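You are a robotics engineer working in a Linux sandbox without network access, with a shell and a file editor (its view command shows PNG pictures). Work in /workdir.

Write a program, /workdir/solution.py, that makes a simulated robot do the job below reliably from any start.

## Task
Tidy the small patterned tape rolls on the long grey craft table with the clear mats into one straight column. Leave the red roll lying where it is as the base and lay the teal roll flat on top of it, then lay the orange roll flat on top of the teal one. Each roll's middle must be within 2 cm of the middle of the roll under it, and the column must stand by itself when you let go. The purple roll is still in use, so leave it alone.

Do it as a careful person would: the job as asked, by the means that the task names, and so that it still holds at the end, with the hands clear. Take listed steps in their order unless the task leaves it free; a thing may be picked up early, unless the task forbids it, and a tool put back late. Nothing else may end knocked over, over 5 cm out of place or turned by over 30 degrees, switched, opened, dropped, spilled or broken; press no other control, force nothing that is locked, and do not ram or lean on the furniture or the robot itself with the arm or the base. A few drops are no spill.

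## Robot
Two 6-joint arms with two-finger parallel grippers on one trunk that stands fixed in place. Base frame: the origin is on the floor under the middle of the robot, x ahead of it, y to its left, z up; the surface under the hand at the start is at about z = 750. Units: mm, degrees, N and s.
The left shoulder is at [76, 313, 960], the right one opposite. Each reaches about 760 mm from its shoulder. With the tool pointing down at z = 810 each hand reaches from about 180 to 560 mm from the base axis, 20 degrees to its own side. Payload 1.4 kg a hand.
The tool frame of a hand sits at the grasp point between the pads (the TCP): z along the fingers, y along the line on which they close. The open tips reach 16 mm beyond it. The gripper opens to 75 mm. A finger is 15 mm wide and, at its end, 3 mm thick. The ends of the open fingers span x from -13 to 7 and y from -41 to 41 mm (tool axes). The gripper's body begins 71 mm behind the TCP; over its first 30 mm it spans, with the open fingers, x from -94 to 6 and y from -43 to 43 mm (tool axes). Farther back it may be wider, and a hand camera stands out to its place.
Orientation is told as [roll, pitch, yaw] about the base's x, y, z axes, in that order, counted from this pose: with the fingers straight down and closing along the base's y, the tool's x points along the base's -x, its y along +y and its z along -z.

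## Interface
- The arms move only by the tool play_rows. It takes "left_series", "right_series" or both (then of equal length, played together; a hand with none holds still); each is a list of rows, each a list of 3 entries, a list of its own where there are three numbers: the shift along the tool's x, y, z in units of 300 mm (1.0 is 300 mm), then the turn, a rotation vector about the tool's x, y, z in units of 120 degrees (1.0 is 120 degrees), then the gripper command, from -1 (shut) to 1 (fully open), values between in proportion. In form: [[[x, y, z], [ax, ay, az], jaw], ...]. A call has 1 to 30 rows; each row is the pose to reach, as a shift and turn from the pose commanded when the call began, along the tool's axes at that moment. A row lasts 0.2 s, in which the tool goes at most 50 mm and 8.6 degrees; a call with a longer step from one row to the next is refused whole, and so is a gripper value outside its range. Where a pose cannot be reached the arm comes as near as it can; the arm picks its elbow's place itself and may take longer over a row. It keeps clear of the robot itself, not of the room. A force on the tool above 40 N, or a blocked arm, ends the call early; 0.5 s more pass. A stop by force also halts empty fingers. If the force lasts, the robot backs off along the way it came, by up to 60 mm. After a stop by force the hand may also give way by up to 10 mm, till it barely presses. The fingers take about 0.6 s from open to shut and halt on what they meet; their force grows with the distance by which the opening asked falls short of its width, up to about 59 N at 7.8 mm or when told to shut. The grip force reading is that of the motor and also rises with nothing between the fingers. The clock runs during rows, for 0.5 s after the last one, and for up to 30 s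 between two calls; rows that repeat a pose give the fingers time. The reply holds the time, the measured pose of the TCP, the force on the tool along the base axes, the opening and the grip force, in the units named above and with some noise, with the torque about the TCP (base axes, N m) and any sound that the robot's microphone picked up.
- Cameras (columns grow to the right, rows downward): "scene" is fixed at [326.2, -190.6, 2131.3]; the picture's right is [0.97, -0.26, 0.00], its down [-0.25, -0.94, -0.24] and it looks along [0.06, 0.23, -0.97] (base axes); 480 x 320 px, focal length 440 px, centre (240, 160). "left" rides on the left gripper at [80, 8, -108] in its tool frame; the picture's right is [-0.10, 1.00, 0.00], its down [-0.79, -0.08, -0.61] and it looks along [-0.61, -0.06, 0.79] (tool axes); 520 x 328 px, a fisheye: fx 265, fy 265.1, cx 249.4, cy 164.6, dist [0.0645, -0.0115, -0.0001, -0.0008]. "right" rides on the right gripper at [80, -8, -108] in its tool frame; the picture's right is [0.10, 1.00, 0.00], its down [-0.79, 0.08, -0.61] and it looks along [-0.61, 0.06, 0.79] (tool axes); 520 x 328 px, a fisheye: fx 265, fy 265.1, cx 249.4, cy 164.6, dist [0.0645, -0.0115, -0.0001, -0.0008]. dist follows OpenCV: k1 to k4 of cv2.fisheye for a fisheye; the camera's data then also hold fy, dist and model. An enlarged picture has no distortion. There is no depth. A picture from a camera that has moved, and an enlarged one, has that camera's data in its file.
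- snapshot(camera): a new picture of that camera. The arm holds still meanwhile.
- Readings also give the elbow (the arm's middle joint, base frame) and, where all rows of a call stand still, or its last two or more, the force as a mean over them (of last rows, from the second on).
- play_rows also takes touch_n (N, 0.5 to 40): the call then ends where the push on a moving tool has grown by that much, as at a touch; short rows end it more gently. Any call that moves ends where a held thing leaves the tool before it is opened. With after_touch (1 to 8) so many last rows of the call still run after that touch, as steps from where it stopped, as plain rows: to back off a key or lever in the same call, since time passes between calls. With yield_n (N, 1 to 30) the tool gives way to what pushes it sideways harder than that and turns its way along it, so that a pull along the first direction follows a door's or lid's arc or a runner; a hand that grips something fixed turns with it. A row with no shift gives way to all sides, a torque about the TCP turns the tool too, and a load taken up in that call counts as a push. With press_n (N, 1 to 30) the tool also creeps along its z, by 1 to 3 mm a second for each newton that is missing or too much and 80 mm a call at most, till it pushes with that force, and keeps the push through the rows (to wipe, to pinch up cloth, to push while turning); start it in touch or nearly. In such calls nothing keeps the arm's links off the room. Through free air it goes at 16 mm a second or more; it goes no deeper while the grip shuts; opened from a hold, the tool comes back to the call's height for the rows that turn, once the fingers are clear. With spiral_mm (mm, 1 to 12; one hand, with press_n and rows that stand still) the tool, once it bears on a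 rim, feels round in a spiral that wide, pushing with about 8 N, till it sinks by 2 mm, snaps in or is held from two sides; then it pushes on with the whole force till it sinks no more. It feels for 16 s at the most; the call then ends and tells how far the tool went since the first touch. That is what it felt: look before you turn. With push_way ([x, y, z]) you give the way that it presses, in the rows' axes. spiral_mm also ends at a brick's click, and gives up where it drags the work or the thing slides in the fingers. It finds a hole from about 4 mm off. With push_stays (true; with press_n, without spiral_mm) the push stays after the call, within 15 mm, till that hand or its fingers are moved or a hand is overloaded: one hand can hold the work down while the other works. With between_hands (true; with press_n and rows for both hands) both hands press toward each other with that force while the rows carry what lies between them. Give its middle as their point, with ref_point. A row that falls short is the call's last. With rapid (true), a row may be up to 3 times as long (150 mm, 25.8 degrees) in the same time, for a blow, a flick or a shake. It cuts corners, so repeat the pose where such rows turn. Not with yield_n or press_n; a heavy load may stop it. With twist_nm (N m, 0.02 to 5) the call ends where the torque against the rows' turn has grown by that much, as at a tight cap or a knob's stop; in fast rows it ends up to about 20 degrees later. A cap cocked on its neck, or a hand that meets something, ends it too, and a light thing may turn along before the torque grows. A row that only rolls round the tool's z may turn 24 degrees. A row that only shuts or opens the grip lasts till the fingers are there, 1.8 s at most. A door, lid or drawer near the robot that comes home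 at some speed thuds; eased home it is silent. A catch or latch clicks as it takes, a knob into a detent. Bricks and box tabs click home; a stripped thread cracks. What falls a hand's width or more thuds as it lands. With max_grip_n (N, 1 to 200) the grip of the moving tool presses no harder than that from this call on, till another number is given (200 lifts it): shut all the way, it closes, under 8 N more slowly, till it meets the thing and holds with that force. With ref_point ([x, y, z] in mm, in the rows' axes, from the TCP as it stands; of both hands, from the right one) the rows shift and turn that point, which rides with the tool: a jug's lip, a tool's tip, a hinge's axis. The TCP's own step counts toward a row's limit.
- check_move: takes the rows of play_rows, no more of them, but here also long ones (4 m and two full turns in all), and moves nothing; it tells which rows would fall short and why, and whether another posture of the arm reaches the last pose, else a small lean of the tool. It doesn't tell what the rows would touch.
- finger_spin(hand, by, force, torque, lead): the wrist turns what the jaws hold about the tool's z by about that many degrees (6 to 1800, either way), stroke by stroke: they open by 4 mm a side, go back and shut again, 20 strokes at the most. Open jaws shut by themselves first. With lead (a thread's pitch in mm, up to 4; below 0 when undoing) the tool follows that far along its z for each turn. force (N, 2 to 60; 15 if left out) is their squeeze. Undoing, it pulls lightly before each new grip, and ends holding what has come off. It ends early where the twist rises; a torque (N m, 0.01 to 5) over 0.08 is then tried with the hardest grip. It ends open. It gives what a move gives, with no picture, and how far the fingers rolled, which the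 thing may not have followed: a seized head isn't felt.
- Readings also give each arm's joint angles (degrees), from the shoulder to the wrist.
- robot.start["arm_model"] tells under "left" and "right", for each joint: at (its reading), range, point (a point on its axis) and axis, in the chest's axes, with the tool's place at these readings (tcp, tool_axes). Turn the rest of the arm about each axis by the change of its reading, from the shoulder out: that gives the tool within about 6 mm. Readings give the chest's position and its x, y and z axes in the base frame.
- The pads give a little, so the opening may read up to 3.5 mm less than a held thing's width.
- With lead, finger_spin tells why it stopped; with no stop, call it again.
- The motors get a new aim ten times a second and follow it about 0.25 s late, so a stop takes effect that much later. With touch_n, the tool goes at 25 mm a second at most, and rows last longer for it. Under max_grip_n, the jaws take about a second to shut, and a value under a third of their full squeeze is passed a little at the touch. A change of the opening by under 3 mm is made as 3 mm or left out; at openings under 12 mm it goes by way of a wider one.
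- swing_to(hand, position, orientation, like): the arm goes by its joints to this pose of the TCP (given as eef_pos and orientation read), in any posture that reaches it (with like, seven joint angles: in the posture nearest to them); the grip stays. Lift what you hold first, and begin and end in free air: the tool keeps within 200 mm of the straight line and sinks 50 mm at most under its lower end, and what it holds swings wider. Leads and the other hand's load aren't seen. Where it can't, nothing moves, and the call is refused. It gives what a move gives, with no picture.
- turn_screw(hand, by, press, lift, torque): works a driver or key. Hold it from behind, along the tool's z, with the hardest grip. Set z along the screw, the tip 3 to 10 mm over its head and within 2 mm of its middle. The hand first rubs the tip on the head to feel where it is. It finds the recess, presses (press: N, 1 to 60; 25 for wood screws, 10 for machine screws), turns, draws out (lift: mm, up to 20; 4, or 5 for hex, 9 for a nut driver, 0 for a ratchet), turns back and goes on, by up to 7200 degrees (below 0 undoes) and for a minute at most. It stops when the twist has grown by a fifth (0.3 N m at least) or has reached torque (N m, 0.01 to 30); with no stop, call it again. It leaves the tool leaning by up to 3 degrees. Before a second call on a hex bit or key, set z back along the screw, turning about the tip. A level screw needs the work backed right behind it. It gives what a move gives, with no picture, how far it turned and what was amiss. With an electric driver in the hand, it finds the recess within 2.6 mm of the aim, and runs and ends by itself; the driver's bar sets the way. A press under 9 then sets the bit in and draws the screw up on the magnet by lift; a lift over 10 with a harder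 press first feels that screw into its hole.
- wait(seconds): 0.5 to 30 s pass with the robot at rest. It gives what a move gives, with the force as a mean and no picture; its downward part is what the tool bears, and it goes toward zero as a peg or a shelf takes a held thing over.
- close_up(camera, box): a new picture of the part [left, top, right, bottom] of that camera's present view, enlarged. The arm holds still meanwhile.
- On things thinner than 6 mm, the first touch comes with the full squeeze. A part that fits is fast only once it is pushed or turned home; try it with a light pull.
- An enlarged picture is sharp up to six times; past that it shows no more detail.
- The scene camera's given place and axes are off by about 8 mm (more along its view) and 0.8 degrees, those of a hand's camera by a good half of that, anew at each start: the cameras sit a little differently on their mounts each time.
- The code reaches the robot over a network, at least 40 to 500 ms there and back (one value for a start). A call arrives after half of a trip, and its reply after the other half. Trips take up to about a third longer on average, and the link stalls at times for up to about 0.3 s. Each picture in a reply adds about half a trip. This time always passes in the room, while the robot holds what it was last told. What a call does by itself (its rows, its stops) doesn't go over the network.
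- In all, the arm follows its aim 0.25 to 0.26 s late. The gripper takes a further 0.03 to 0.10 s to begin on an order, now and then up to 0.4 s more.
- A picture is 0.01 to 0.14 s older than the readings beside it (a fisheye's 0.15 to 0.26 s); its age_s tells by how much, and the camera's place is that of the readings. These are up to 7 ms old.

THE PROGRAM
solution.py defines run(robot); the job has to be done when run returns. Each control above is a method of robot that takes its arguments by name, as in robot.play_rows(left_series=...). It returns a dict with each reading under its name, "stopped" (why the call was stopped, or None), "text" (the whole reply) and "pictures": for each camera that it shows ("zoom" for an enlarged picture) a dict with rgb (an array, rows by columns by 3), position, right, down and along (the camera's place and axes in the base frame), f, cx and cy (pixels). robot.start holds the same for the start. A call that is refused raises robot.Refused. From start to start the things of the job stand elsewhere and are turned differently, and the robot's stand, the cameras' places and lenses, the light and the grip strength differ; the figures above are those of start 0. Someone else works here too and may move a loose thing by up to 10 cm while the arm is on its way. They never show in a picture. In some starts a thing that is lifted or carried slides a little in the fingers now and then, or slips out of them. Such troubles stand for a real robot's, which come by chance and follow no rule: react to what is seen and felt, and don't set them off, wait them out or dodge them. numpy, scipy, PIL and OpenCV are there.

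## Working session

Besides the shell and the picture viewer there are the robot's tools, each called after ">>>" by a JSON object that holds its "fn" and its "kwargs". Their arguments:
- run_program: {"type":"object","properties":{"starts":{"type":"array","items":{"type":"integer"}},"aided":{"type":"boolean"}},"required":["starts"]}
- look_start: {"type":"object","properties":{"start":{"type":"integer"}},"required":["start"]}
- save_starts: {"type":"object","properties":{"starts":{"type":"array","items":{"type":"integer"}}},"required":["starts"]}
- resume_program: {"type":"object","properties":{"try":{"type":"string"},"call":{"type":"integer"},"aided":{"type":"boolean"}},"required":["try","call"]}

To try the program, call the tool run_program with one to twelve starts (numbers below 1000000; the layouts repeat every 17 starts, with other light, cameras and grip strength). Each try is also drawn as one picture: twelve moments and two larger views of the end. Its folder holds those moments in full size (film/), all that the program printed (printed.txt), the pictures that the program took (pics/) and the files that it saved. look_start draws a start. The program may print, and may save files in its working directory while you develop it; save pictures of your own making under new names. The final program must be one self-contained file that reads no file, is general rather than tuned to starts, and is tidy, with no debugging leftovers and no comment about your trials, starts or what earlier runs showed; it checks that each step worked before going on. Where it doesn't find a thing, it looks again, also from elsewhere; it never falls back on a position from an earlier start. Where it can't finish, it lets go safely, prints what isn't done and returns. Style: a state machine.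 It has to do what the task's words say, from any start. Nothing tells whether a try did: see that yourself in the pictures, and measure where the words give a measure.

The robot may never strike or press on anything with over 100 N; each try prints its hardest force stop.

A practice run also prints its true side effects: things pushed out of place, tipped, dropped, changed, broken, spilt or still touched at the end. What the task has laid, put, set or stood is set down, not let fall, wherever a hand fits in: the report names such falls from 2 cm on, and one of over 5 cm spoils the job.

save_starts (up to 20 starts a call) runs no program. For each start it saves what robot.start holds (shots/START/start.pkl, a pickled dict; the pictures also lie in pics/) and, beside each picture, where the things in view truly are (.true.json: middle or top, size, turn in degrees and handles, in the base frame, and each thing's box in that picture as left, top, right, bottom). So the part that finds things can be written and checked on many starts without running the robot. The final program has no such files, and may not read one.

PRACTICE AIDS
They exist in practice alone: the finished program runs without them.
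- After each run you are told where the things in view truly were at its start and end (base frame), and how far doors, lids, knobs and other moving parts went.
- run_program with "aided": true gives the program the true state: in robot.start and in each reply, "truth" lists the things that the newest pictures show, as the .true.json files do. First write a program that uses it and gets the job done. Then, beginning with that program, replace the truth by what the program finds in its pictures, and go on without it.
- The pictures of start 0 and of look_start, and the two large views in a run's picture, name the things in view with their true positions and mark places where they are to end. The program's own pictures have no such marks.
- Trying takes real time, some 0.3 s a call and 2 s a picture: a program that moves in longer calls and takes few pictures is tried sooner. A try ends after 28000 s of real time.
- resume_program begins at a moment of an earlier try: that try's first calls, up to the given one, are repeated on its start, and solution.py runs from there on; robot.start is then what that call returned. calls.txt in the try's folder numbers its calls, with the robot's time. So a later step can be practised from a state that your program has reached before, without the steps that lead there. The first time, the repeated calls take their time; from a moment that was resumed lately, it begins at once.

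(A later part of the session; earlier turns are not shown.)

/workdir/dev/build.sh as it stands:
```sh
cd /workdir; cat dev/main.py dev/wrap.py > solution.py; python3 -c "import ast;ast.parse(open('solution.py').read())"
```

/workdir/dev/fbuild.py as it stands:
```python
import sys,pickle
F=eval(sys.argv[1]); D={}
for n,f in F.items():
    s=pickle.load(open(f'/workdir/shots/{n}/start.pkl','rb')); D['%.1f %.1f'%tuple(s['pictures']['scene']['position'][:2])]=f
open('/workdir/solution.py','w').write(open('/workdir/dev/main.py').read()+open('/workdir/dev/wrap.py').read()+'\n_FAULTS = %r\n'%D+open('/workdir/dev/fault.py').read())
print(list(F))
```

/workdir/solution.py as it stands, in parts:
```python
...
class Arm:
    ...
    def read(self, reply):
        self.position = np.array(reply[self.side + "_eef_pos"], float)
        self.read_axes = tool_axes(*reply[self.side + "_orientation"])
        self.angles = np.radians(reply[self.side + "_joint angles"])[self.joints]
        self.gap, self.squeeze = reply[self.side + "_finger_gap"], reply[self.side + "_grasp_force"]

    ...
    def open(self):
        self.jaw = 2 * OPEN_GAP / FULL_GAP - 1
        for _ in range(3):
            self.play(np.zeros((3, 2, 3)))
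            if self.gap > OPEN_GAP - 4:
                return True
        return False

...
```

```bash
cd /workdir && cat runs/015_start45/printed.txt | cut -c1-1500; cut -c1-240 runs/015_start45/dev.txt | grep -n "" | sed -n '55,130p'
```

```text
faults [('drop', 'touch_down', 'teal', (-22, 0, 18))]
Not done: teal and orange not stacked, because too many attempts failed.
survey plan approach descend take carry centre <drop> lost survey plan approach descend back_off plan approach descend back_off plan approach descend back_off plan approach survey plan approach descend back_off plan approach descend back_off plan approach descend back_off plan approach descend back_off plan approach descend back_off plan approach descend back_off plan approach descend back_off plan approach descend back_off plan approach descend back_off plan approach descend take back_off plan approach descend back_off plan finish
55:   plan teal -> red left 30 -28
56:DESCEND call 39 t 55.9
57:   move l [561.9  28.8 824.7] by [ 23.  -18.9 -29.4] err [-0.4 -2.1  0.8] [ 0.  -0.1 -0.6] gap 68.2 0.0
58:   look 41 skew [ 1.6 -0.8 -0.5] red [541.3  41.1 760.3] t0.8 s0.58 v1.00 | orange [521.8 -81.2 760.7] t0.1 s0.92 v0.38 | teal [566.3  28.3 768.6] t36.8 s0.62 v0.84 
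59:      true [[563.0, 38.0, 770.0], [540.0, 50.0, 759.0], [519.0, -69.0, 759.0], [741.0, 175.0, 759.0]]
60:   move l [562.5  30.4 805.1] by [  1.    3.7 -20.4] err [-1.5 -0.7  1.2] [-0.  -0.1  0.2] gap 68.2 0.0
61:   look 43 skew [ 1.6 -0.8 -0.5] red [542.1  43.3 759.9] t1.1 s0.63 v1.00 | orange [523.1 -79.2 760.7] t0.1 s0.91 v0.35 | teal [563.3  32.  773.7] t30.5 s0.52 v0.87 
62:      true [[563.0, 38.0, 770.0], [540.0, 50.0, 759.0], [519.0, -69.0, 759.0], [741.0, 175.0, 759.0]]
63:   move l [559.4  34.1 810.2] by [-1.6  4.4  3.9] err [-0.3 -0.4 -2.8] [ 0.1  0.3 -0.2] gap 68.2 0.1
64:   look 45 skew [ 1.6 -0.8 -0.5] red [543.8  43.  762.2] t1.4 s0.63 v1.00 | orange [526.5 -83.  761.6] t0.1 s0.80 v0.38 
65:      true [[563.0, 38.0, 770.0], [540.0, 50.0, 759.0], [519.0, -69.0, 759.0], [741.0, 175.0, 759.0]]
66:BACK_OFF call 45 t 63.5
67:   move l [559.1  33.7 852.4] by [ 0.  0. 45.] err [-0.6  1.7  2.4] [-0.1 -0.3  0.1] gap 68.2 0.1
68:PLAN call 46 t 66.1
69:   plan teal -> red left 30 -28
70:APPROACH call 46 t 66.1
71:   move l [537.4  45.8 856.2] by [-21.2  10.5   1.2] err [-0.1 -0.8  0.1] [ 0.   0.  -0.3] gap 68.2 0.1
72:   look 49 skew [ 1.6  0.7 -0.5] red [541.1  42.8 761. ] t1.4 s0.81 v0.72 | orange [520.7 -78.5 761. ] t0.0 s0.98 v1.00 | teal [568.1  28.8 767.7] t33.6 s0.61 v1.00 
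73:      true [[563.0, 38.0, 770.0], [540.0, 50.0, 759.0], [519.0, -69.0, 759.0], [741.0, 175.0, 759.0]]
74:   plan teal -> red left 30 -28
75:DESCEND call 49 t 69.0
76:   move l [564.5  30.7 825.3] by [ 27.2 -14.3 -31. ] err [ 2.9  0.9 -0.5] [-0.2 -0.1  0.3] gap 68.2 0.2
77:   look 51 skew [ 1.6  0.7 -0.5] red [540.9  44.4 760.6] t0.7 s0.57 v1.00 | orange [520.7 -76.7 760.8] t0.1 s0.97 v0.26 | teal [565.7  31.7 768.5] t38.8 s0.63 v0.84 
78:      true [[563.0, 38.0, 770.0], [540.0, 50.0, 759.0], [519.0, -69.0, 759.0], [741.0, 175.0, 759.0]]
79:   move l [562.1  33.6 805.1] by [ -5.3   2.  -19.7] err [-0.5 -0.7  1. ] [0.1 0.4 0.1] gap 68.2 0.0
80:   look 53 skew [ 1.6  0.7 -0.5] red [541.   42.7 761.4] t0.6 s0.62 v1.00 | orange [521.1 -79.1 761.3] t0.1 s0.97 v0.28 | teal [566.5  29.8 772. ] t31.7 s0.54 v0.87 
81:      true [[563.0, 38.0, 770.0], [540.0, 50.0, 759.0], [519.0, -69.0, 759.0], [741.0, 175.0, 759.0]]
82:   move l [563.   31.7 784.6] by [  1.4  -1.2 -21.5] err [0.5 1.  0.3] [-0.1 -0.2  0.1] gap 68.2 0.1
83:   look 55 skew [ 1.6  0.7 -0.5] red [541.2  43.8 760.5] t0.6 s0.65 v1.00 | orange [521.3 -77.6 761. ] t0.0 s0.96 v0.18 
84:      true [[563.0, 38.0, 770.0], [540.0, 50.0, 759.0], [519.0, -69.0, 759.0], [741.0, 175.0, 759.0]]
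85:BACK_OFF call 55 t 76.0
86:   move l [563.5  32.7 829.9] by [ 0.  0. 45.] err [ 1.7 -0.3 -1.3] [ 0.1  0.2 -0. ] gap 68.2 0.0
87:PLAN call 56 t 78.8
88:   plan teal -> red left 30 -28
89:APPROACH call 56 t 78.8
90:   move l [540.6  43.6 854.5] by [-24.8  11.5  25.2] err [-1.1  1.3 -0.6] [-0.  -0.2  0.2] gap 68.2 0.1
91:   look 59 skew [ 1.6  0.8 -0.5] red [540.8  41.6 760.8] t1.3 s0.82 v0.71 | orange [519.9 -79.3 761.2] t0.0 s0.98 v1.00 | teal [565.2  28.8 768.1] t38.0 s0.60 v1.00 
92:      true [[563.0, 38.0, 770.0], [540.0, 50.0, 759.0], [519.0, -69.0, 759.0], [741.0, 175.0, 759.0]]
93:   plan teal -> red left 25 -28
94:DESCEND call 59 t 81.5
95:   move l [562.4  30.4 825.9] by [ 22.9 -14.5 -28. ] err [ 0.9 -2.1 -0.9] [-0.   0.1 -0.3] gap 68.2 0.1
96:   look 61 skew [ 1.6  0.8 -0.5] red [539.2  42.  760.9] t0.9 s0.59 v1.00 | orange [518.3 -78.8 761.1] t0.1 s0.91 v0.34 | teal [564.5  29.  769.8] t33.6 s0.79 v0.84 
97:      true [[563.0, 38.0, 770.0], [540.0, 50.0, 759.0], [519.0, -69.0, 759.0], [741.0, 175.0, 759.0]]
98:   move l [561.6  30.5 806.7] by [ -1.7   2.2 -18.3] err [-0.3  2.3 -1.6] [0.3 0.3 0.1] gap 68.2 0.0
99:   look 63 skew [ 1.6  0.8 -0.5] red [541.1  43.7 761.4] t0.6 s0.62 v1.00 | orange [521.1 -78.2 761.3] t0.1 s0.93 v0.33 | teal [566.1  30.9 770.6] t35.0 s0.63 v0.85 
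100:      true [[563.0, 38.0, 770.0], [540.0, 50.0, 759.0], [519.0, -69.0, 759.0], [741.0, 175.0, 759.0]]
101:   move l [563.4  32.4 783.5] by [  2.1  -0.4 -21.6] err [-1.1 -1.8 -2.4] [-0.  -0.  -0.1] gap 68.2 0.0
102:   look 65 skew [ 1.6  0.8 -0.5] red [540.3  42.7 760.8] t0.6 s0.66 v1.00 | orange [519.7 -78.4 761.1] t0.0 s0.96 v0.19 | teal [580.9  42.  768.5] t27.0 s0.53 v0.72 
103:      true [[563.0, 38.0, 770.0], [540.0, 50.0, 759.0], [519.0, -69.0, 759.0], [741.0, 175.0, 759.0]]
104:BACK_OFF call 65 t 88.6
105:   move l [562.3  30.6 826.1] by [ 0.  0. 45.] err [ 4.3 -0.7  0.7] [-0.1 -0.2 -0. ] gap 68.2 0.2
106:PLAN call 66 t 91.4
107:   plan teal -> red left 30 -16
108:APPROACH call 66 t 91.4
109:   move l [552.7  50.3 851. ] by [-14.   20.5  24. ] err [-1.8  0.   2.5] [-0.4 -0.2  0. ] gap 68.2 0.1
110:   look 69 skew [ 1.4  1.1 -0.4] red [542.5  44.7 760.5] t1.4 s0.62 v1.00 | orange [522.1 -76.3 761.1] t0.0 s0.98 v1.00 
111:      true [[563.0, 38.0, 770.0], [540.0, 50.0, 759.0], [519.0, -69.0, 759.0], [741.0, 175.0, 759.0]]
112:   plan teal -> red left 30 -16
113:SURVEY call 69 t 94.4
114:   move l [290. 450. 930.] by [-260.9  399.7   76.5] err [-4.6 -0.7 -2.2] [ 0.3 -0.4  0.1] gap 68.2 0.0
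115:   rolls {'red': array([542.5,  44.7, 760.5]), 'orange': array([522.1, -76.3, 761.1]), 'purple': array([751.2, 166.9, 755.5]), 'teal': array([554.2,  20.8, 775.5])}
116:PLAN call 74 t 100.2
117:   plan teal -> red left 30 -59
118:APPROACH call 74 t 100.2
119:   move l [539.3  46.1 858. ] by [ 253.8 -403.3  -70. ] err [-2.7 -0.9 -2.3] [0.9 0.4 0.1] gap 68.2 0.0
120:   look 77 skew [ 1.6 -1.8 -0.6] red [540.8  39.9 760.5] t0.0 s0.81 v0.74 | orange [519.3 -82.3 761.9] t1.2 s0.98 v1.00 | teal [586.3   4.7 739.3] t31.6 s0.64 v1.00 
121:      true [[563.0, 38.0, 770.0], [540.0, 50.0, 759.0], [519.0, -69.0, 759.0], [741.0, 175.0, 759.0]]
122:   move l [559.7  19.5 821.4] by [ 23.1 -25.7 -34.3] err [ 0.1 -0.9 -0.9] [ 0.1  0.  -0.4] gap 68.2 0.2
123:   look 79 skew [ 1.6 -1.7 -0.5] red [541.7  40.  760.1] t0.0 s0.61 v0.91 | orange [520.9 -80.4 762.7] t2.2 s0.96 v1.00 | teal [606.1  15.3 745.6] t31.5 s0.53 v0.87 
124:      true [[563.0, 38.0, 770.0], [540.0, 50.0, 759.0], [519.0, -69.0, 759.0], [741.0, 175.0, 759.0]]
125:   plan teal -> red left 40 -28
126:DESCEND call 79 t 111.3
127:   move l [600.4  18.2 802.2] by [ 40.6  -0.4 -18.3] err [ 0.9 -1.9  2.7] [-0.4 -0.6  0.1] gap 68.2 0.0
128:   look 81 skew [ 1.6 -1.7 -0.5] red [542.9  42.6 758.7] t2.7 s0.56 v0.78 
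129:      true [[563.0, 38.0, 770.0], [540.0, 50.0, 759.0], [519.0, -69.0, 759.0], [741.0, 175.0, 759.0]]
130:BACK_OFF call 81 t 114.0
```

```bash
cd /workdir && python3 dev/fbuild.py "{50:[('drop','touch_down','teal',(0,11,18))],39:[('blind','survey',None,['orange'])],41:[],33:[('blind','survey',None,['teal'])],34:[('blind','survey',None,['red','purple'])],35:[('drop','touch_down','orange',(0,28,18))],36:[('drop','touch_down','teal',(0,-28,18))],42:[('drop','touch_down','orange',(0,-15,15))],43:[('drop','touch_down','teal',(15,0,15))]}"; ls shots | wc -l; python3 -c "import ast;ast.parse(open('solution.py').read())"
```

```text
[50, 39, 41, 33, 34, 35, 36, 42, 43]
57
```

>>> {"fn": "run_program", "kwargs": {"starts": [50,39,33,34,35,36,42,43], "aided": true}}

```text
start 50: the program crashed; ended at 33 s after 28 calls; force stops 0; side effects: none; picture: runs/016_start50/film.png
truly, at the start (base frame, mm): washi tape middle [521.0, 171.0, 759.0], turned 88.0 degrees; washi tape middle [540.0, 0.0, 759.0], turned -90.0 degrees; washi tape middle [417.0, -105.0, 759.0], turned -25.0 degrees; washi tape middle [749.0, 54.0, 759.0], turned 114.0 degrees; craft mat middle [552.0, 5.0, 751.0], turned -91.0 degrees; paint bottle middle [779.0, -329.0, 817.0], turned 128.0 degrees; paint bottle middle [771.0, -367.0, 817.0], turned 87.0 degrees; paint bottle middle [799.0, -296.0, 817.0], turned 159.0 degrees
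truly, at the end (base frame, mm): washi tape middle [545.0, 6.0, 774.0], turned 84.0 degrees; washi tape middle [540.0, 0.0, 759.0], turned -90.0 degrees; washi tape middle [417.0, -105.0, 759.0], turned -25.0 degrees; washi tape middle [749.0, 54.0, 759.0], turned 114.0 degrees; craft mat middle [552.0, 5.0, 751.0], turned -91.0 degrees; paint bottle middle [799.0, -296.0, 817.0], turned 159.0 degrees; paint bottle middle [829.0, -271.0, 817.0], turned -80.0 degrees; paint bottle middle [779.0, -329.0, 817.0], turned 128.0 degrees; paint bottle middle [866.0, -257.0, 817.0], turned 11.0 degrees; paint bottle middle [836.0, -312.0, 817.0], turned 101.0 degrees; paint bottle middle [771.0, -367.0, 817.0], turned 87.0 degrees; paint bottle middle [813.0, -343.0, 817.0], turned 88.0 degrees; paint bottle middle [872.0, -294.0, 817.0], turned 13.0 degrees; paint bottle middle [907.0, -256.0, 817.0], turned -118.0 degrees
faults [('drop', 'touch_down', 'teal', (0, 11, 18))]
survey plan approach descend take carry centre <drop>
Traceback (most recent call last):
  File "solution.py", line 1053, in run
    _run2(robot)
    ~~~~~^^^^^^^
  File "solution.py", line 1001, in run
    _run(_Rec(robot))
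    ~~~~^^^^^^^^^^^^^
  File "solution.py", line 924, in run
    Job(robot).run()
    ~~~~~~~~~~~~~~^^
  File "solution.py", line 498, in run
    state = state()
  File "solution.py", line 1026, in g
    j = a.jaw; a.jaw = 0.9; a.play(np.zeros((2, 2, 3))); a.rise(30); a.jaw = j; a.play(np.zeros((6, 2, 3)))
                                                         ^^^^^^
AttributeError: 'Arm' object has no attribute 'rise'

start 39: the program ran to its end; ended at 80 s after 59 calls; force stops 0; side effects: none; picture: runs/016_start39/film.png
truly, at the start (base frame, mm): washi tape middle [528.0, 176.0, 759.0], turned 175.0 degrees; washi tape middle [540.0, 50.0, 759.0], turned -90.0 degrees; washi tape middle [424.0, -29.0, 759.0], turned 8.0 degrees; washi tape middle [583.0, -23.0, 759.0], turned 132.0 degrees; craft mat middle [552.0, 55.0, 751.0], turned -91.0 degrees
truly, at the end (base frame, mm): washi tape middle [542.0, 51.0, 774.0], turned 151.0 degrees; washi tape middle [540.0, 50.0, 759.0], turned -90.0 degrees; washi tape middle [544.0, 54.0, 789.0], turned 30.0 degrees; washi tape middle [583.0, -23.0, 759.0], turned 132.0 degrees; craft mat middle [532.0, -772.0, 751.0], turned -91.0 degrees
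faults [('blind', 'survey', None, ['orange'])]
Done: teal lies on red and orange on teal.
<blind> survey plan approach descend take carry centre touch_down release inspect survey plan search plan approach descend take carry centre touch_down release inspect survey plan finish

start 33: the program ran to its end; ended at 101 s after 61 calls; force stops 0; side effects: none; picture: runs/016_start33/film.png
truly, at the start (base frame, mm): washi tape middle [521.0, 171.0, 759.0], turned 88.0 degrees; washi tape middle [540.0, 0.0, 759.0], turned -90.0 degrees; washi tape middle [417.0, -105.0, 759.0], turned -25.0 degrees; washi tape middle [749.0, 54.0, 759.0], turned 114.0 degrees; craft mat middle [552.0, 5.0, 751.0], turned -91.0 degrees
truly, at the end (base frame, mm): washi tape middle [540.0, -1.0, 774.0], turned 88.0 degrees; washi tape middle [540.0, 0.0, 759.0], turned -90.0 degrees; washi tape middle [542.0, -1.0, 789.0], turned -9.0 degrees; washi tape middle [749.0, 54.0, 759.0], turned 114.0 degrees
faults [('blind', 'survey', None, ['teal'])]
Done: teal lies on red and orange on teal.
<blind> survey plan search plan approach descend take carry centre touch_down release inspect survey plan approach descend take carry centre touch_down release inspect survey plan finish

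start 34: the program ran to its end; ended at 106 s after 64 calls; force stops 0; side effects: none; picture: runs/016_start34/film.png
truly, at the start (base frame, mm): washi tape middle [522.0, 330.0, 759.0], turned 145.0 degrees; washi tape middle [540.0, 50.0, 759.0], turned -90.0 degrees; washi tape middle [436.0, -209.0, 759.0], turned -2.0 degrees; washi tape middle [750.0, 175.0, 759.0], turned -64.0 degrees; craft mat middle [552.0, 55.0, 751.0], turned -91.0 degrees
truly, at the end (base frame, mm): washi tape middle [542.0, 47.0, 774.0], turned 115.0 degrees; washi tape middle [540.0, 50.0, 759.0], turned -90.0 degrees; washi tape middle [544.0, 48.0, 789.0], turned 30.0 degrees; washi tape middle [750.0, 175.0, 759.0], turned -64.0 degrees; craft mat middle [532.0, -772.0, 751.0], turned -91.0 degrees
faults [('blind', 'survey', None, ['red', 'purple'])]
Done: teal lies on red and orange on teal.
<blind> survey plan search plan approach descend take carry centre touch_down release inspect survey plan approach descend take carry centre touch_down release inspect survey plan finish

start 35: the program crashed; ended at 79 s after 57 calls; force stops 0; side effects: none; picture: runs/016_start35/film.png
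truly, at the start (base frame, mm): washi tape middle [561.0, 182.0, 759.0], turned 136.0 degrees; washi tape middle [490.0, 50.0, 759.0], turned -90.0 degrees; washi tape middle [401.0, -158.0, 759.0], turned 106.0 degrees; washi tape middle [667.0, -60.0, 759.0], turned -92.0 degrees; craft mat middle [502.0, 55.0, 751.0], turned -91.0 degrees; scrap tub middle [630.0, 780.0, 790.0], turned -90.0 degrees
truly, at the end (base frame, mm): washi tape middle [490.0, 49.0, 774.0], turned 119.0 degrees; washi tape middle [490.0, 50.0, 759.0], turned -90.0 degrees; washi tape middle [539.0, 108.0, 759.0], turned 145.0 degrees; washi tape middle [667.0, -60.0, 759.0], turned -92.0 degrees; craft mat middle [502.0, 55.0, 751.0], turned -91.0 degrees; paint bottle middle [749.0, -246.0, 817.0], turned 159.0 degrees; paint bottle middle [779.0, -221.0, 817.0], turned -80.0 degrees; craft mat middle [482.0, -772.0, 751.0], turned -91.0 degrees; paint bottle middle [729.0, -279.0, 817.0], turned 128.0 degrees; paint bottle middle [816.0, -207.0, 817.0], turned 11.0 degrees; paint bottle middle [786.0, -261.0, 817.0], turned 101.0 degrees; paint bottle middle [721.0, -317.0, 817.0], turned 87.0 degrees
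faults [('drop', 'touch_down', 'orange', (0, 28, 18))]
survey plan approach descend take carry centre touch_down release inspect survey plan approach descend take carry centre <drop>
Traceback (most recent call last):
  File "solution.py", line 1053, in run
    _run2(robot)
    ~~~~~^^^^^^^
  File "solution.py", line 1001, in run
    _run(_Rec(robot))
    ~~~~^^^^^^^^^^^^^
  File "solution.py", line 924, in run
    Job(robot).run()
    ~~~~~~~~~~~~~~^^
  File "solution.py", line 498, in run
    state = state()
  File "solution.py", line 1026, in g
    j = a.jaw; a.jaw = 0.9; a.play(np.zeros((2, 2, 3))); a.rise(30); a.jaw = j; a.play(np.zeros((6, 2, 3)))
                                                         ^^^^^^
AttributeError: 'Arm' object has no attribute 'rise'

start 36: the program crashed; ended at 40 s after 33 calls; force stops 0; side effects: none; picture: runs/016_start36/film.png
truly, at the start (base frame, mm): washi tape middle [466.0, 88.0, 759.0], turned 33.0 degrees; washi tape middle [590.0, 0.0, 759.0], turned -90.0 degrees; washi tape middle [441.0, -242.0, 759.0], turned -179.0 degrees; washi tape middle [666.0, 113.0, 759.0], turned -148.0 degrees; craft mat middle [602.0, 5.0, 751.0], turned -91.0 degrees
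truly, at the end (base frame, mm): washi tape middle [573.0, -27.0, 769.0], turned 32.0 degrees; washi tape middle [590.0, 0.0, 759.0], turned -90.0 degrees; washi tape middle [441.0, -242.0, 759.0], turned -179.0 degrees; washi tape middle [666.0, 113.0, 759.0], turned -148.0 degrees; craft mat middle [602.0, 5.0, 751.0], turned -91.0 degrees; paint bottle middle [849.0, -297.0, 817.0], turned 159.0 degrees; paint bottle middle [879.0, -271.0, 817.0], turned -80.0 degrees; paint bottle middle [829.0, -329.0, 817.0], turned 128.0 degrees; paint bottle middle [916.0, -257.0, 817.0], turned 11.0 degrees; paint bottle middle [821.0, -367.0, 817.0], turned 87.0 degrees; paint bottle middle [886.0, -312.0, 817.0], turned 101.0 degrees; paint bottle middle [863.0, -343.0, 817.0], turned 88.0 degrees; paint bottle middle [922.0, -294.0, 817.0], turned 13.0 degrees
faults [('drop', 'touch_down', 'teal', (0, -28, 18))]
survey plan approach descend take carry centre carry centre <drop>
Traceback (most recent call last):
  File "solution.py", line 1053, in run
    _run2(robot)
    ~~~~~^^^^^^^
  File "solution.py", line 1001, in run
    _run(_Rec(robot))
    ~~~~^^^^^^^^^^^^^
  File "solution.py", line 924, in run
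    Job(robot).run()
    ~~~~~~~~~~~~~~^^
  File "solution.py", line 498, in run
    state = state()
  File "solution.py", line 1026, in g
    j = a.jaw; a.jaw = 0.9; a.play(np.zeros((2, 2, 3))); a.rise(30); a.jaw = j; a.play(np.zeros((6, 2, 3)))
                                                         ^^^^^^
AttributeError: 'Arm' object has no attribute 'rise'

start 42: the program crashed; ended at 88 s after 53 calls; force stops 0; side effects: none; picture: runs/016_start42/film.png
truly, at the start (base frame, mm): washi tape middle [451.0, 183.0, 759.0], turned 12.0 degrees; washi tape middle [590.0, 0.0, 759.0], turned -90.0 degrees; washi tape middle [498.0, -46.0, 759.0], turned -11.0 degrees; washi tape middle [690.0, 19.0, 759.0], turned -53.0 degrees; craft mat middle [602.0, 5.0, 751.0], turned -91.0 degrees
truly, at the end (base frame, mm): washi tape middle [590.0, -1.0, 774.0], turned -1.0 degrees; washi tape middle [590.0, 0.0, 759.0], turned -90.0 degrees; washi tape middle [599.0, -15.0, 789.0], turned -13.0 degrees; washi tape middle [690.0, 19.0, 759.0], turned -53.0 degrees; craft mat middle [602.0, 5.0, 751.0], turned -91.0 degrees; paint bottle middle [849.0, -297.0, 817.0], turned 159.0 degrees; paint bottle middle [879.0, -271.0, 817.0], turned -80.0 degrees; paint bottle middle [829.0, -329.0, 817.0], turned 128.0 degrees; paint bottle middle [916.0, -257.0, 817.0], turned 11.0 degrees; paint bottle middle [886.0, -312.0, 817.0], turned 101.0 degrees; paint bottle middle [821.0, -367.0, 817.0], turned 87.0 degrees; paint bottle middle [863.0, -343.0, 817.0], turned 88.0 degrees; paint bottle middle [922.0, -294.0, 817.0], turned 13.0 degrees; paint bottle middle [957.0, -256.0, 817.0], turned -118.0 degrees
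faults [('drop', 'touch_down', 'orange', (0, -15, 15))]
survey plan approach descend take carry centre touch_down release inspect survey plan approach descend take carry centre <drop>
Traceback (most recent call last):
  File "solution.py", line 1053, in run
    _run2(robot)
    ~~~~~^^^^^^^
  File "solution.py", line 1001, in run
    _run(_Rec(robot))
    ~~~~^^^^^^^^^^^^^
  File "solution.py", line 924, in run
    Job(robot).run()
    ~~~~~~~~~~~~~~^^
  File "solution.py", line 498, in run
    state = state()
  File "solution.py", line 1026, in g
    j = a.jaw; a.jaw = 0.9; a.play(np.zeros((2, 2, 3))); a.rise(30); a.jaw = j; a.play(np.zeros((6, 2, 3)))
                                                         ^^^^^^
AttributeError: 'Arm' object has no attribute 'rise'

start 43: the program crashed; ended at 36 s after 28 calls; force stops 0; side effects: none; picture: runs/016_start43/film.png
truly, at the start (base frame, mm): washi tape middle [435.0, 272.0, 759.0], turned 132.0 degrees; washi tape middle [590.0, 50.0, 759.0], turned -90.0 degrees; washi tape middle [555.0, -37.0, 759.0], turned -15.0 degrees; washi tape middle [680.0, -56.0, 759.0], turned 145.0 degrees; craft mat middle [602.0, 55.0, 751.0], turned -91.0 degrees
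truly, at the end (base frame, mm): washi tape middle [577.0, 55.0, 774.0], turned 110.0 degrees; washi tape middle [590.0, 50.0, 759.0], turned -90.0 degrees; washi tape middle [555.0, -37.0, 759.0], turned -15.0 degrees; washi tape middle [680.0, -56.0, 759.0], turned 145.0 degrees; craft mat middle [602.0, 55.0, 751.0], turned -91.0 degrees; paint bottle middle [849.0, -246.0, 817.0], turned 159.0 degrees; paint bottle middle [879.0, -221.0, 817.0], turned -80.0 degrees; paint bottle middle [829.0, -279.0, 817.0], turned 128.0 degrees; paint bottle middle [916.0, -207.0, 817.0], turned 11.0 degrees; paint bottle middle [886.0, -261.0, 817.0], turned 101.0 degrees; paint bottle middle [821.0, -317.0, 817.0], turned 87.0 degrees
faults [('drop', 'touch_down', 'teal', (15, 0, 15))]
survey plan approach descend take carry centre <drop>
Traceback (most recent call last):
  File "solution.py", line 1053, in run
    _run2(robot)
    ~~~~~^^^^^^^
  File "solution.py", line 1001, in run
    _run(_Rec(robot))
    ~~~~^^^^^^^^^^^^^
  File "solution.py", line 924, in run
    Job(robot).run()
    ~~~~~~~~~~~~~~^^
  File "solution.py", line 498, in run
    state = state()
  File "solution.py", line 1026, in g
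    j = a.jaw; a.jaw = 0.9; a.play(np.zeros((2, 2, 3))); a.rise(30); a.jaw = j; a.play(np.zeros((6, 2, 3)))
                                                         ^^^^^^
AttributeError: 'Arm' object has no attribute 'rise'
```

```bash
cd /workdir && sed -i 's/a.rise(30)/a.rise_to(a.position[2] + 30)/' dev/fault.py && python3 dev/fbuild.py "{50:[('drop','touch_down','teal',(0,16,18))],35:[('drop','touch_down','orange',(0,28,18))],36:[('drop','touch_down','teal',(0,-28,18))],42:[('drop','touch_down','orange',(0,-15,15))],43:[('drop','touch_down','teal',(17,0,15))],44:[('drop','touch_down','orange',(0,20,20))],46:[('drop','touch_down','teal',(5,35,20))],48:[('drop','touch_down','orange',(5,-35,20))]}"
```

```text
[50, 35, 36, 42, 43, 44, 46, 48]
```

>>> {"fn": "run_program", "kwargs": {"starts": [50,35,36,42,43,44,46,48], "aided": true}}

```text
start 50: the program ran to its end; ended at 123 s after 89 calls; force stops 0; side effects: none; picture: runs/017_start50/film.png
truly, at the start (base frame, mm): washi tape middle [521.0, 171.0, 759.0], turned 88.0 degrees; washi tape middle [540.0, 0.0, 759.0], turned -90.0 degrees; washi tape middle [417.0, -105.0, 759.0], turned -25.0 degrees; washi tape middle [749.0, 54.0, 759.0], turned 114.0 degrees; craft mat middle [552.0, 5.0, 751.0], turned -91.0 degrees; paint bottle middle [779.0, -329.0, 817.0], turned 128.0 degrees; paint bottle middle [771.0, -367.0, 817.0], turned 87.0 degrees; paint bottle middle [799.0, -296.0, 817.0], turned 159.0 degrees
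truly, at the end (base frame, mm): washi tape middle [541.0, 0.0, 774.0], turned 90.0 degrees; washi tape middle [540.0, 0.0, 759.0], turned -90.0 degrees; washi tape middle [541.0, 0.0, 789.0], turned -10.0 degrees; washi tape middle [749.0, 54.0, 759.0], turned 114.0 degrees
faults [('drop', 'touch_down', 'teal', (0, 16, 18))]
Done: teal lies on red and orange on teal.
survey plan approach descend take carry centre <drop> lost survey plan approach descend take carry centre touch_down release inspect survey plan approach descend take carry centre touch_down release inspect survey plan finish

start 35: the program ran to its end; ended at 143 s after 93 calls; force stops 0; side effects: none; picture: runs/017_start35/film.png
truly, at the start (base frame, mm): washi tape middle [561.0, 182.0, 759.0], turned 136.0 degrees; washi tape middle [490.0, 50.0, 759.0], turned -90.0 degrees; washi tape middle [401.0, -158.0, 759.0], turned 106.0 degrees; washi tape middle [667.0, -60.0, 759.0], turned -92.0 degrees; craft mat middle [502.0, 55.0, 751.0], turned -91.0 degrees; scrap tub middle [630.0, 780.0, 790.0], turned -90.0 degrees
truly, at the end (base frame, mm): washi tape middle [490.0, 50.0, 774.0], turned 120.0 degrees; washi tape middle [490.0, 50.0, 759.0], turned -90.0 degrees; washi tape middle [490.0, 50.0, 789.0], turned 86.0 degrees; washi tape middle [667.0, -60.0, 759.0], turned -92.0 degrees; craft mat middle [482.0, -772.0, 751.0], turned -91.0 degrees
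faults [('drop', 'touch_down', 'orange', (0, 28, 18))]
Done: teal lies on red and orange on teal.
survey plan approach descend take carry centre touch_down release inspect survey plan approach descend take carry centre <drop> lost survey plan approach descend take carry centre touch_down release inspect survey plan finish

start 36: the program ran to its end; ended at 176 s after 123 calls; force stops 0; side effects: none; picture: runs/017_start36/film.png
truly, at the start (base frame, mm): washi tape middle [466.0, 88.0, 759.0], turned 33.0 degrees; washi tape middle [590.0, 0.0, 759.0], turned -90.0 degrees; washi tape middle [441.0, -242.0, 759.0], turned -179.0 degrees; washi tape middle [666.0, 113.0, 759.0], turned -148.0 degrees; craft mat middle [602.0, 5.0, 751.0], turned -91.0 degrees
truly, at the end (base frame, mm): washi tape middle [592.0, 0.0, 774.0], turned 34.0 degrees; washi tape middle [590.0, 1.0, 759.0], turned -90.0 degrees; washi tape middle [595.0, 1.0, 789.0], turned -151.0 degrees; washi tape middle [666.0, 113.0, 759.0], turned -148.0 degrees
faults [('drop', 'touch_down', 'teal', (0, -28, 18))]
Done: teal lies on red and orange on teal.
survey plan approach descend take carry centre <drop> lost survey plan search plan approach descend take carry set_aside release inspect survey plan approach descend take carry centre touch_down release inspect survey plan approach descend take carry centre touch_down release inspect survey plan finish

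start 42: the program ran to its end; ended at 155 s after 83 calls; force stops 0; side effects: none; picture: runs/017_start42/film.png
truly, at the start (base frame, mm): washi tape middle [451.0, 183.0, 759.0], turned 12.0 degrees; washi tape middle [590.0, 0.0, 759.0], turned -90.0 degrees; washi tape middle [498.0, -46.0, 759.0], turned -11.0 degrees; washi tape middle [690.0, 19.0, 759.0], turned -53.0 degrees; craft mat middle [602.0, 5.0, 751.0], turned -91.0 degrees
truly, at the end (base frame, mm): washi tape middle [590.0, -1.0, 774.0], turned -1.0 degrees; washi tape middle [590.0, 0.0, 759.0], turned -90.0 degrees; washi tape middle [592.0, -1.0, 789.0], turned -12.0 degrees; washi tape middle [690.0, 19.0, 759.0], turned -53.0 degrees
faults [('drop', 'touch_down', 'orange', (0, -15, 15))]
Done: teal lies on red and orange on teal.
survey plan approach descend take carry centre touch_down release inspect survey plan approach descend take carry centre <drop> lost survey plan approach descend take carry centre touch_down release inspect survey plan finish

start 43: the program ran to its end; ended at 164 s after 107 calls; force stops 0; side effects: none; picture: runs/017_start43/film.png
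truly, at the start (base frame, mm): washi tape middle [435.0, 272.0, 759.0], turned 132.0 degrees; washi tape middle [590.0, 50.0, 759.0], turned -90.0 degrees; washi tape middle [555.0, -37.0, 759.0], turned -15.0 degrees; washi tape middle [680.0, -56.0, 759.0], turned 145.0 degrees; craft mat middle [602.0, 55.0, 751.0], turned -91.0 degrees
truly, at the end (base frame, mm): washi tape middle [589.0, 46.0, 774.0], turned 97.0 degrees; washi tape middle [591.0, 50.0, 759.0], turned -90.0 degrees; washi tape middle [592.0, 46.0, 789.0], turned -6.0 degrees; washi tape middle [680.0, -56.0, 759.0], turned 145.0 degrees
faults [('drop', 'touch_down', 'teal', (17, 0, 15))]
Done: teal lies on red and orange on teal.
survey plan approach descend take carry centre <drop> lost survey plan approach descend take carry set_aside release inspect survey plan approach descend take carry centre touch_down release inspect survey plan approach descend take carry centre touch_down release inspect survey plan finish

start 44: the program ran to its end; ended at 147 s after 87 calls; force stops 0; side effects: none; picture: runs/017_start44/film.png
truly, at the start (base frame, mm): washi tape middle [419.0, 66.0, 759.0], turned -155.0 degrees; washi tape middle [490.0, -50.0, 759.0], turned -90.0 degrees; washi tape middle [556.0, -280.0, 759.0], turned -92.0 degrees; washi tape middle [686.0, -74.0, 759.0], turned 151.0 degrees; craft mat middle [502.0, -45.0, 751.0], turned -91.0 degrees; paint bottle middle [729.0, -379.0, 817.0], turned 128.0 degrees; paint bottle middle [721.0, -417.0, 817.0], turned 87.0 degrees; paint bottle middle [749.0, -346.0, 817.0], turned 159.0 degrees; paint bottle middle [725.0, -457.0, 817.0], turned -4.0 degrees; paint bottle middle [763.0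, -393.0, 817.0], turned 88.0 degrees; paint bottle middle [779.0, -321.0, 817.0], turned -80.0 degrees
truly, at the end (base frame, mm): washi tape middle [488.0, -52.0, 774.0], turned -172.0 degrees; washi tape middle [490.0, -50.0, 759.0], turned -90.0 degrees; washi tape middle [487.0, -50.0, 789.0], turned 144.0 degrees; washi tape middle [686.0, -74.0, 759.0], turned 151.0 degrees; paint bottle middle [721.0, -417.0, 817.0], turned 87.0 degrees; paint bottle middle [725.0, -457.0, 817.0], turned -4.0 degrees
faults [('drop', 'touch_down', 'orange', (0, 20, 20))]
Done: teal lies on red and orange on teal.
survey plan approach descend take carry centre touch_down release inspect survey plan approach descend take carry centre <drop> lost survey plan approach descend take carry centre touch_down release inspect survey plan finish

start 46: the program ran to its end; ended at 171 s after 112 calls; force stops 0; side effects: none; picture: runs/017_start46/film.png
truly, at the start (base frame, mm): washi tape middle [460.0, 145.0, 759.0], turned 178.0 degrees; washi tape middle [490.0, 50.0, 759.0], turned -90.0 degrees; washi tape middle [475.0, -17.0, 759.0], turned -159.0 degrees; washi tape middle [613.0, -37.0, 759.0], turned 147.0 degrees; craft mat middle [502.0, 55.0, 751.0], turned -91.0 degrees
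truly, at the end (base frame, mm): washi tape middle [489.0, 50.0, 774.0], turned 141.0 degrees; washi tape middle [490.0, 50.0, 759.0], turned -90.0 degrees; washi tape middle [490.0, 50.0, 789.0], turned -121.0 degrees; washi tape middle [613.0, -37.0, 759.0], turned 147.0 degrees; craft mat middle [482.0, -772.0, 751.0], turned -91.0 degrees
faults [('drop', 'touch_down', 'teal', (5, 35, 20))]
Done: teal lies on red and orange on teal.
survey plan approach descend take carry centre <drop> lost survey plan approach descend take carry set_aside release inspect survey plan approach descend take carry centre touch_down release inspect survey plan approach descend take carry centre touch_down release inspect survey plan finish

start 48: the program ran to its end; ended at 245 s after 162 calls; force stops 0; side effects: none; picture: runs/017_start48/film.png
truly, at the start (base frame, mm): washi tape middle [338.0, 13.0, 759.0], turned 160.0 degrees; washi tape middle [490.0, -50.0, 759.0], turned -90.0 degrees; washi tape middle [519.0, -130.0, 759.0], turned -133.0 degrees; washi tape middle [702.0, -1.0, 759.0], turned 110.0 degrees; craft mat middle [502.0, -45.0, 751.0], turned -91.0 degrees; paint bottle middle [729.0, -379.0, 817.0], turned 128.0 degrees; paint bottle middle [749.0, -346.0, 817.0], turned 159.0 degrees; paint bottle middle [721.0, -417.0, 817.0], turned 87.0 degrees
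truly, at the end (base frame, mm): washi tape middle [489.0, -54.0, 774.0], turned 165.0 degrees; washi tape middle [490.0, -50.0, 759.0], turned -90.0 degrees; washi tape middle [489.0, -56.0, 789.0], turned -147.0 degrees; washi tape middle [702.0, -1.0, 759.0], turned 110.0 degrees; paint bottle middle [721.0, -417.0, 817.0], turned 87.0 degrees; paint bottle middle [725.0, -457.0, 817.0], turned -4.0 degrees
truly, parts that move: paint carousel tray turns from 0 (shut) to 360 (open) degrees: -0 at the start, -0 to -0 on the way, -0 at the end
faults [('drop', 'touch_down', 'orange', (5, -35, 20))]
Done: teal lies on red and orange on teal.
survey plan approach descend take carry centre touch_down release inspect survey plan approach descend take carry centre <drop> lost survey plan search plan approach plan approach survey plan search plan approach descend back_off plan approach descend take carry set_aside release inspect survey plan approach descend take carry centre touch_down release inspect survey plan finish
```

```bash
cd /workdir && sh dev/build.sh && cp dev/main.py dev/main_v5.py && tail -5 solution.py
```

```text
        _run(_Rec(robot))
    finally:
        print(' '.join(_SEQ))
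        _pickle.dump(_OBS, open('obs.pkl', 'wb'))
        _pickle.dump((robot.start, _LOG), open('log.pkl', 'wb'))
```

>>> {"fn": "run_program", "kwargs": {"starts": [57,58,59,60,61,62,63,64,65,66,67,68], "aided": true}}

```text
start 57: the program ran to its end; ended at 88 s after 57 calls; force stops 0; side effects: none; picture: runs/018_start57/film.png
truly, at the start (base frame, mm): washi tape middle [385.0, 149.0, 759.0], turned 90.0 degrees; washi tape middle [540.0, -50.0, 759.0], turned -90.0 degrees; washi tape middle [472.0, -76.0, 759.0], turned -89.0 degrees; washi tape middle [673.0, 90.0, 759.0], turned 111.0 degrees; craft mat middle [552.0, -45.0, 751.0], turned -91.0 degrees
truly, at the end (base frame, mm): washi tape middle [539.0, -52.0, 774.0], turned 63.0 degrees; washi tape middle [540.0, -50.0, 759.0], turned -90.0 degrees; washi tape middle [538.0, -54.0, 789.0], turned -91.0 degrees; washi tape middle [673.0, 90.0, 759.0], turned 111.0 degrees
Done: teal lies on red and orange on teal.
survey plan approach descend take carry centre touch_down release inspect survey plan approach descend take carry centre touch_down release inspect survey plan finish

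start 58: the program ran to its end; ended at 82 s after 61 calls; force stops 0; side effects: none; picture: runs/018_start58/film.png
truly, at the start (base frame, mm): washi tape middle [409.0, 123.0, 759.0], turned 170.0 degrees; washi tape middle [490.0, -50.0, 759.0], turned -90.0 degrees; washi tape middle [412.0, -74.0, 759.0], turned 166.0 degrees; washi tape middle [691.0, 67.0, 759.0], turned -119.0 degrees; craft mat middle [502.0, -45.0, 751.0], turned -91.0 degrees; paint bottle middle [729.0, -379.0, 817.0], turned 128.0 degrees; paint bottle middle [749.0, -346.0, 817.0], turned 159.0 degrees
truly, at the end (base frame, mm): washi tape middle [492.0, -53.0, 774.0], turned 144.0 degrees; washi tape middle [490.0, -50.0, 759.0], turned -90.0 degrees; washi tape middle [493.0, -54.0, 789.0], turned 150.0 degrees; washi tape middle [691.0, 67.0, 759.0], turned -119.0 degrees; scrap tub middle [630.0, 680.0, 790.0], turned -90.0 degrees
Done: teal lies on red and orange on teal.
survey plan approach descend take carry centre touch_down release inspect survey plan approach descend take carry centre touch_down release inspect survey plan finish

start 59: the program ran to its end; ended at 90 s after 57 calls; force stops 0; side effects: none; picture: runs/018_start59/film.png
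truly, at the start (base frame, mm): washi tape middle [451.0, 183.0, 759.0], turned 12.0 degrees; washi tape middle [590.0, 0.0, 759.0], turned -90.0 degrees; washi tape middle [498.0, -46.0, 759.0], turned -11.0 degrees; washi tape middle [690.0, 19.0, 759.0], turned -53.0 degrees; craft mat middle [602.0, 5.0, 751.0], turned -91.0 degrees
truly, at the end (base frame, mm): washi tape middle [589.0, -2.0, 774.0], turned 0.0 degrees; washi tape middle [590.0, 0.0, 759.0], turned -90.0 degrees; washi tape middle [590.0, -1.0, 789.0], turned -12.0 degrees; washi tape middle [690.0, 19.0, 759.0], turned -53.0 degrees
Done: teal lies on red and orange on teal.
survey plan approach descend take carry centre touch_down release inspect survey plan approach descend take carry centre touch_down release inspect survey plan finish

start 60: the program ran to its end; ended at 85 s after 59 calls; force stops 0; side effects: none; picture: runs/018_start60/film.png
truly, at the start (base frame, mm): washi tape middle [435.0, 272.0, 759.0], turned 132.0 degrees; washi tape middle [590.0, 50.0, 759.0], turned -90.0 degrees; washi tape middle [555.0, -37.0, 759.0], turned -15.0 degrees; washi tape middle [680.0, -56.0, 759.0], turned 145.0 degrees; craft mat middle [602.0, 55.0, 751.0], turned -91.0 degrees
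truly, at the end (base frame, mm): washi tape middle [591.0, 49.0, 774.0], turned 94.0 degrees; washi tape middle [590.0, 50.0, 759.0], turned -90.0 degrees; washi tape middle [592.0, 49.0, 789.0], turned -25.0 degrees; washi tape middle [680.0, -56.0, 759.0], turned 145.0 degrees
Done: teal lies on red and orange on teal.
survey plan approach descend take carry centre touch_down release inspect survey plan approach descend take carry centre touch_down release inspect survey plan finish

start 61: the program ran to its end; ended at 80 s after 57 calls; force stops 0; side effects: none; picture: runs/018_start61/film.png
truly, at the start (base frame, mm): washi tape middle [419.0, 66.0, 759.0], turned -155.0 degrees; washi tape middle [490.0, -50.0, 759.0], turned -90.0 degrees; washi tape middle [556.0, -280.0, 759.0], turned -92.0 degrees; washi tape middle [686.0, -74.0, 759.0], turned 151.0 degrees; craft mat middle [502.0, -45.0, 751.0], turned -91.0 degrees; scrap tub middle [630.0, 680.0, 790.0], turned -90.0 degrees
truly, at the end (base frame, mm): washi tape middle [492.0, -50.0, 774.0], turned -149.0 degrees; washi tape middle [490.0, -50.0, 759.0], turned -90.0 degrees; washi tape middle [490.0, -51.0, 789.0], turned -74.0 degrees; washi tape middle [686.0, -74.0, 759.0], turned 151.0 degrees; scrap tub middle [630.0, 680.0, 790.0], turned -90.0 degrees; paint bottle middle [721.0, -417.0, 817.0], turned 87.0 degrees; paint bottle middle [725.0, -457.0, 817.0], turned -4.0 degrees
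Done: teal lies on red and orange on teal.
survey plan approach descend take carry centre touch_down release inspect survey plan approach descend take carry centre touch_down release inspect survey plan finish

start 62: the program ran to its end; ended at 81 s after 57 calls; force stops 0; side effects: none; picture: runs/018_start62/film.png
truly, at the start (base frame, mm): washi tape middle [597.0, 234.0, 759.0], turned -160.0 degrees; washi tape middle [540.0, 50.0, 759.0], turned -90.0 degrees; washi tape middle [519.0, -69.0, 759.0], turned 102.0 degrees; washi tape middle [741.0, 175.0, 759.0], turned -179.0 degrees; craft mat middle [552.0, 55.0, 751.0], turned -91.0 degrees
truly, at the end (base frame, mm): washi tape middle [539.0, 49.0, 774.0], turned 180.0 degrees; washi tape middle [540.0, 50.0, 759.0], turned -90.0 degrees; washi tape middle [540.0, 49.0, 789.0], turned 113.0 degrees; washi tape middle [741.0, 175.0, 759.0], turned -179.0 degrees; craft mat middle [532.0, -772.0, 751.0], turned -91.0 degrees
Done: teal lies on red and orange on teal.
survey plan approach descend take carry centre touch_down release inspect survey plan approach descend take carry centre touch_down release inspect survey plan finish

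start 63: the program ran to its end; ended at 82 s after 57 calls; force stops 0; side effects: none; picture: runs/018_start63/film.png
truly, at the start (base frame, mm): washi tape middle [460.0, 145.0, 759.0], turned 178.0 degrees; washi tape middle [490.0, 50.0, 759.0], turned -90.0 degrees; washi tape middle [475.0, -17.0, 759.0], turned -159.0 degrees; washi tape middle [613.0, -37.0, 759.0], turned 147.0 degrees; craft mat middle [502.0, 55.0, 751.0], turned -91.0 degrees
truly, at the end (base frame, mm): washi tape middle [489.0, 50.0, 774.0], turned 147.0 degrees; washi tape middle [490.0, 50.0, 759.0], turned -90.0 degrees; washi tape middle [490.0, 50.0, 789.0], turned -121.0 degrees; washi tape middle [613.0, -37.0, 759.0], turned 147.0 degrees; craft mat middle [482.0, -772.0, 751.0], turned -91.0 degrees
Done: teal lies on red and orange on teal.
survey plan approach descend take carry centre touch_down release inspect survey plan approach descend take carry centre touch_down release inspect survey plan finish

start 64: the program ran to its end; ended at 79 s after 59 calls; force stops 0; side effects: none; picture: runs/018_start64/film.png
truly, at the start (base frame, mm): washi tape middle [364.0, 166.0, 759.0], turned 81.0 degrees; washi tape middle [540.0, 0.0, 759.0], turned -90.0 degrees; washi tape middle [630.0, -185.0, 759.0], turned -28.0 degrees; washi tape middle [692.0, 105.0, 759.0], turned -132.0 degrees; craft mat middle [552.0, 5.0, 751.0], turned -91.0 degrees
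truly, at the end (base frame, mm): washi tape middle [539.0, 0.0, 774.0], turned 87.0 degrees; washi tape middle [540.0, 0.0, 759.0], turned -90.0 degrees; washi tape middle [543.0, 1.0, 789.0], turned -6.0 degrees; washi tape middle [692.0, 105.0, 759.0], turned -132.0 degrees
Done: teal lies on red and orange on teal.
survey plan approach descend take carry centre touch_down release inspect survey plan approach descend take carry centre touch_down release inspect survey plan finish

start 65: the program ran to its end; ended at 79 s after 59 calls; force stops 0; side effects: none; picture: runs/018_start65/film.png
truly, at the start (base frame, mm): washi tape middle [338.0, 13.0, 759.0], turned 160.0 degrees; washi tape middle [490.0, -50.0, 759.0], turned -90.0 degrees; washi tape middle [519.0, -130.0, 759.0], turned -133.0 degrees; washi tape middle [702.0, -1.0, 759.0], turned 110.0 degrees; craft mat middle [502.0, -45.0, 751.0], turned -91.0 degrees; paint bottle middle [729.0, -379.0, 817.0], turned 128.0 degrees; paint bottle middle [749.0, -346.0, 817.0], turned 159.0 degrees; paint bottle middle [721.0, -417.0, 817.0], turned 87.0 degrees; paint bottle middle [779.0, -321.0, 817.0], turned -80.0 degrees; paint bottle middle [725.0, -457.0, 817.0], turned -4.0 degrees; paint bottle middle [763.0, -393.0, 817.0], turned 88.0 degrees; paint bottle middle [786.0, -362.0, 817.0], turned 101.0 degrees
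truly, at the end (base frame, mm): washi tape middle [491.0, -49.0, 774.0], turned 154.0 degrees; washi tape middle [490.0, -50.0, 759.0], turned -90.0 degrees; washi tape middle [490.0, -48.0, 789.0], turned -123.0 degrees; washi tape middle [702.0, -1.0, 759.0], turned 110.0 degrees; scrap tub middle [630.0, 680.0, 790.0], turned -90.0 degrees; paint bottle middle [721.0, -417.0, 817.0], turned 87.0 degrees; paint bottle middle [725.0, -457.0, 817.0], turned -4.0 degrees
Done: teal lies on red and orange on teal.
survey plan approach descend take carry centre touch_down release inspect survey plan approach descend take carry centre touch_down release inspect survey plan finish

start 66: the program ran to its end; ended at 88 s after 57 calls; force stops 0; side effects: none; picture: runs/018_start66/film.png
truly, at the start (base frame, mm): washi tape middle [387.0, 247.0, 759.0], turned -126.0 degrees; washi tape middle [540.0, 0.0, 759.0], turned -90.0 degrees; washi tape middle [619.0, -80.0, 759.0], turned -128.0 degrees; washi tape middle [728.0, 89.0, 759.0], turned -49.0 degrees; craft mat middle [552.0, 5.0, 751.0], turned -91.0 degrees
truly, at the end (base frame, mm): washi tape middle [540.0, -1.0, 774.0], turned -153.0 degrees; washi tape middle [540.0, 0.0, 759.0], turned -90.0 degrees; washi tape middle [541.0, 1.0, 789.0], turned -117.0 degrees; washi tape middle [728.0, 89.0, 759.0], turned -49.0 degrees
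Done: teal lies on red and orange on teal.
survey plan approach descend take carry centre touch_down release inspect survey plan approach descend take carry centre touch_down release inspect survey plan finish

start 67: the program ran to its end; ended at 110 s after 59 calls; force stops 0; side effects: none; picture: runs/018_start67/film.png
truly, at the start (base frame, mm): washi tape middle [521.0, 171.0, 759.0], turned 88.0 degrees; washi tape middle [540.0, 0.0, 759.0], turned -90.0 degrees; washi tape middle [417.0, -105.0, 759.0], turned -25.0 degrees; washi tape middle [749.0, 54.0, 759.0], turned 114.0 degrees; craft mat middle [552.0, 5.0, 751.0], turned -91.0 degrees
truly, at the end (base frame, mm): washi tape middle [544.0, -4.0, 774.0], turned 84.0 degrees; washi tape middle [540.0, 0.0, 759.0], turned -90.0 degrees; washi tape middle [545.0, -4.0, 789.0], turned -9.0 degrees; washi tape middle [749.0, 54.0, 759.0], turned 114.0 degrees
Done: teal lies on red and orange on teal.
survey plan approach descend take carry centre touch_down release inspect survey plan approach descend take carry centre touch_down release inspect survey plan finish

start 68: the program ran to its end; ended at 86 s after 60 calls; force stops 0; side effects: none; picture: runs/018_start68/film.png
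truly, at the start (base frame, mm): washi tape middle [522.0, 330.0, 759.0], turned 145.0 degrees; washi tape middle [540.0, 50.0, 759.0], turned -90.0 degrees; washi tape middle [436.0, -209.0, 759.0], turned -2.0 degrees; washi tape middle [750.0, 175.0, 759.0], turned -64.0 degrees; craft mat middle [552.0, 55.0, 751.0], turned -91.0 degrees
truly, at the end (base frame, mm): washi tape middle [540.0, 49.0, 774.0], turned 115.0 degrees; washi tape middle [540.0, 50.0, 759.0], turned -90.0 degrees; washi tape middle [541.0, 52.0, 789.0], turned 22.0 degrees; washi tape middle [750.0, 175.0, 759.0], turned -64.0 degrees; craft mat middle [532.0, -772.0, 751.0], turned -91.0 degrees
Done: teal lies on red and orange on teal.
survey plan approach descend take carry centre touch_down release inspect survey plan approach descend take carry centre touch_down release inspect survey plan finish
```

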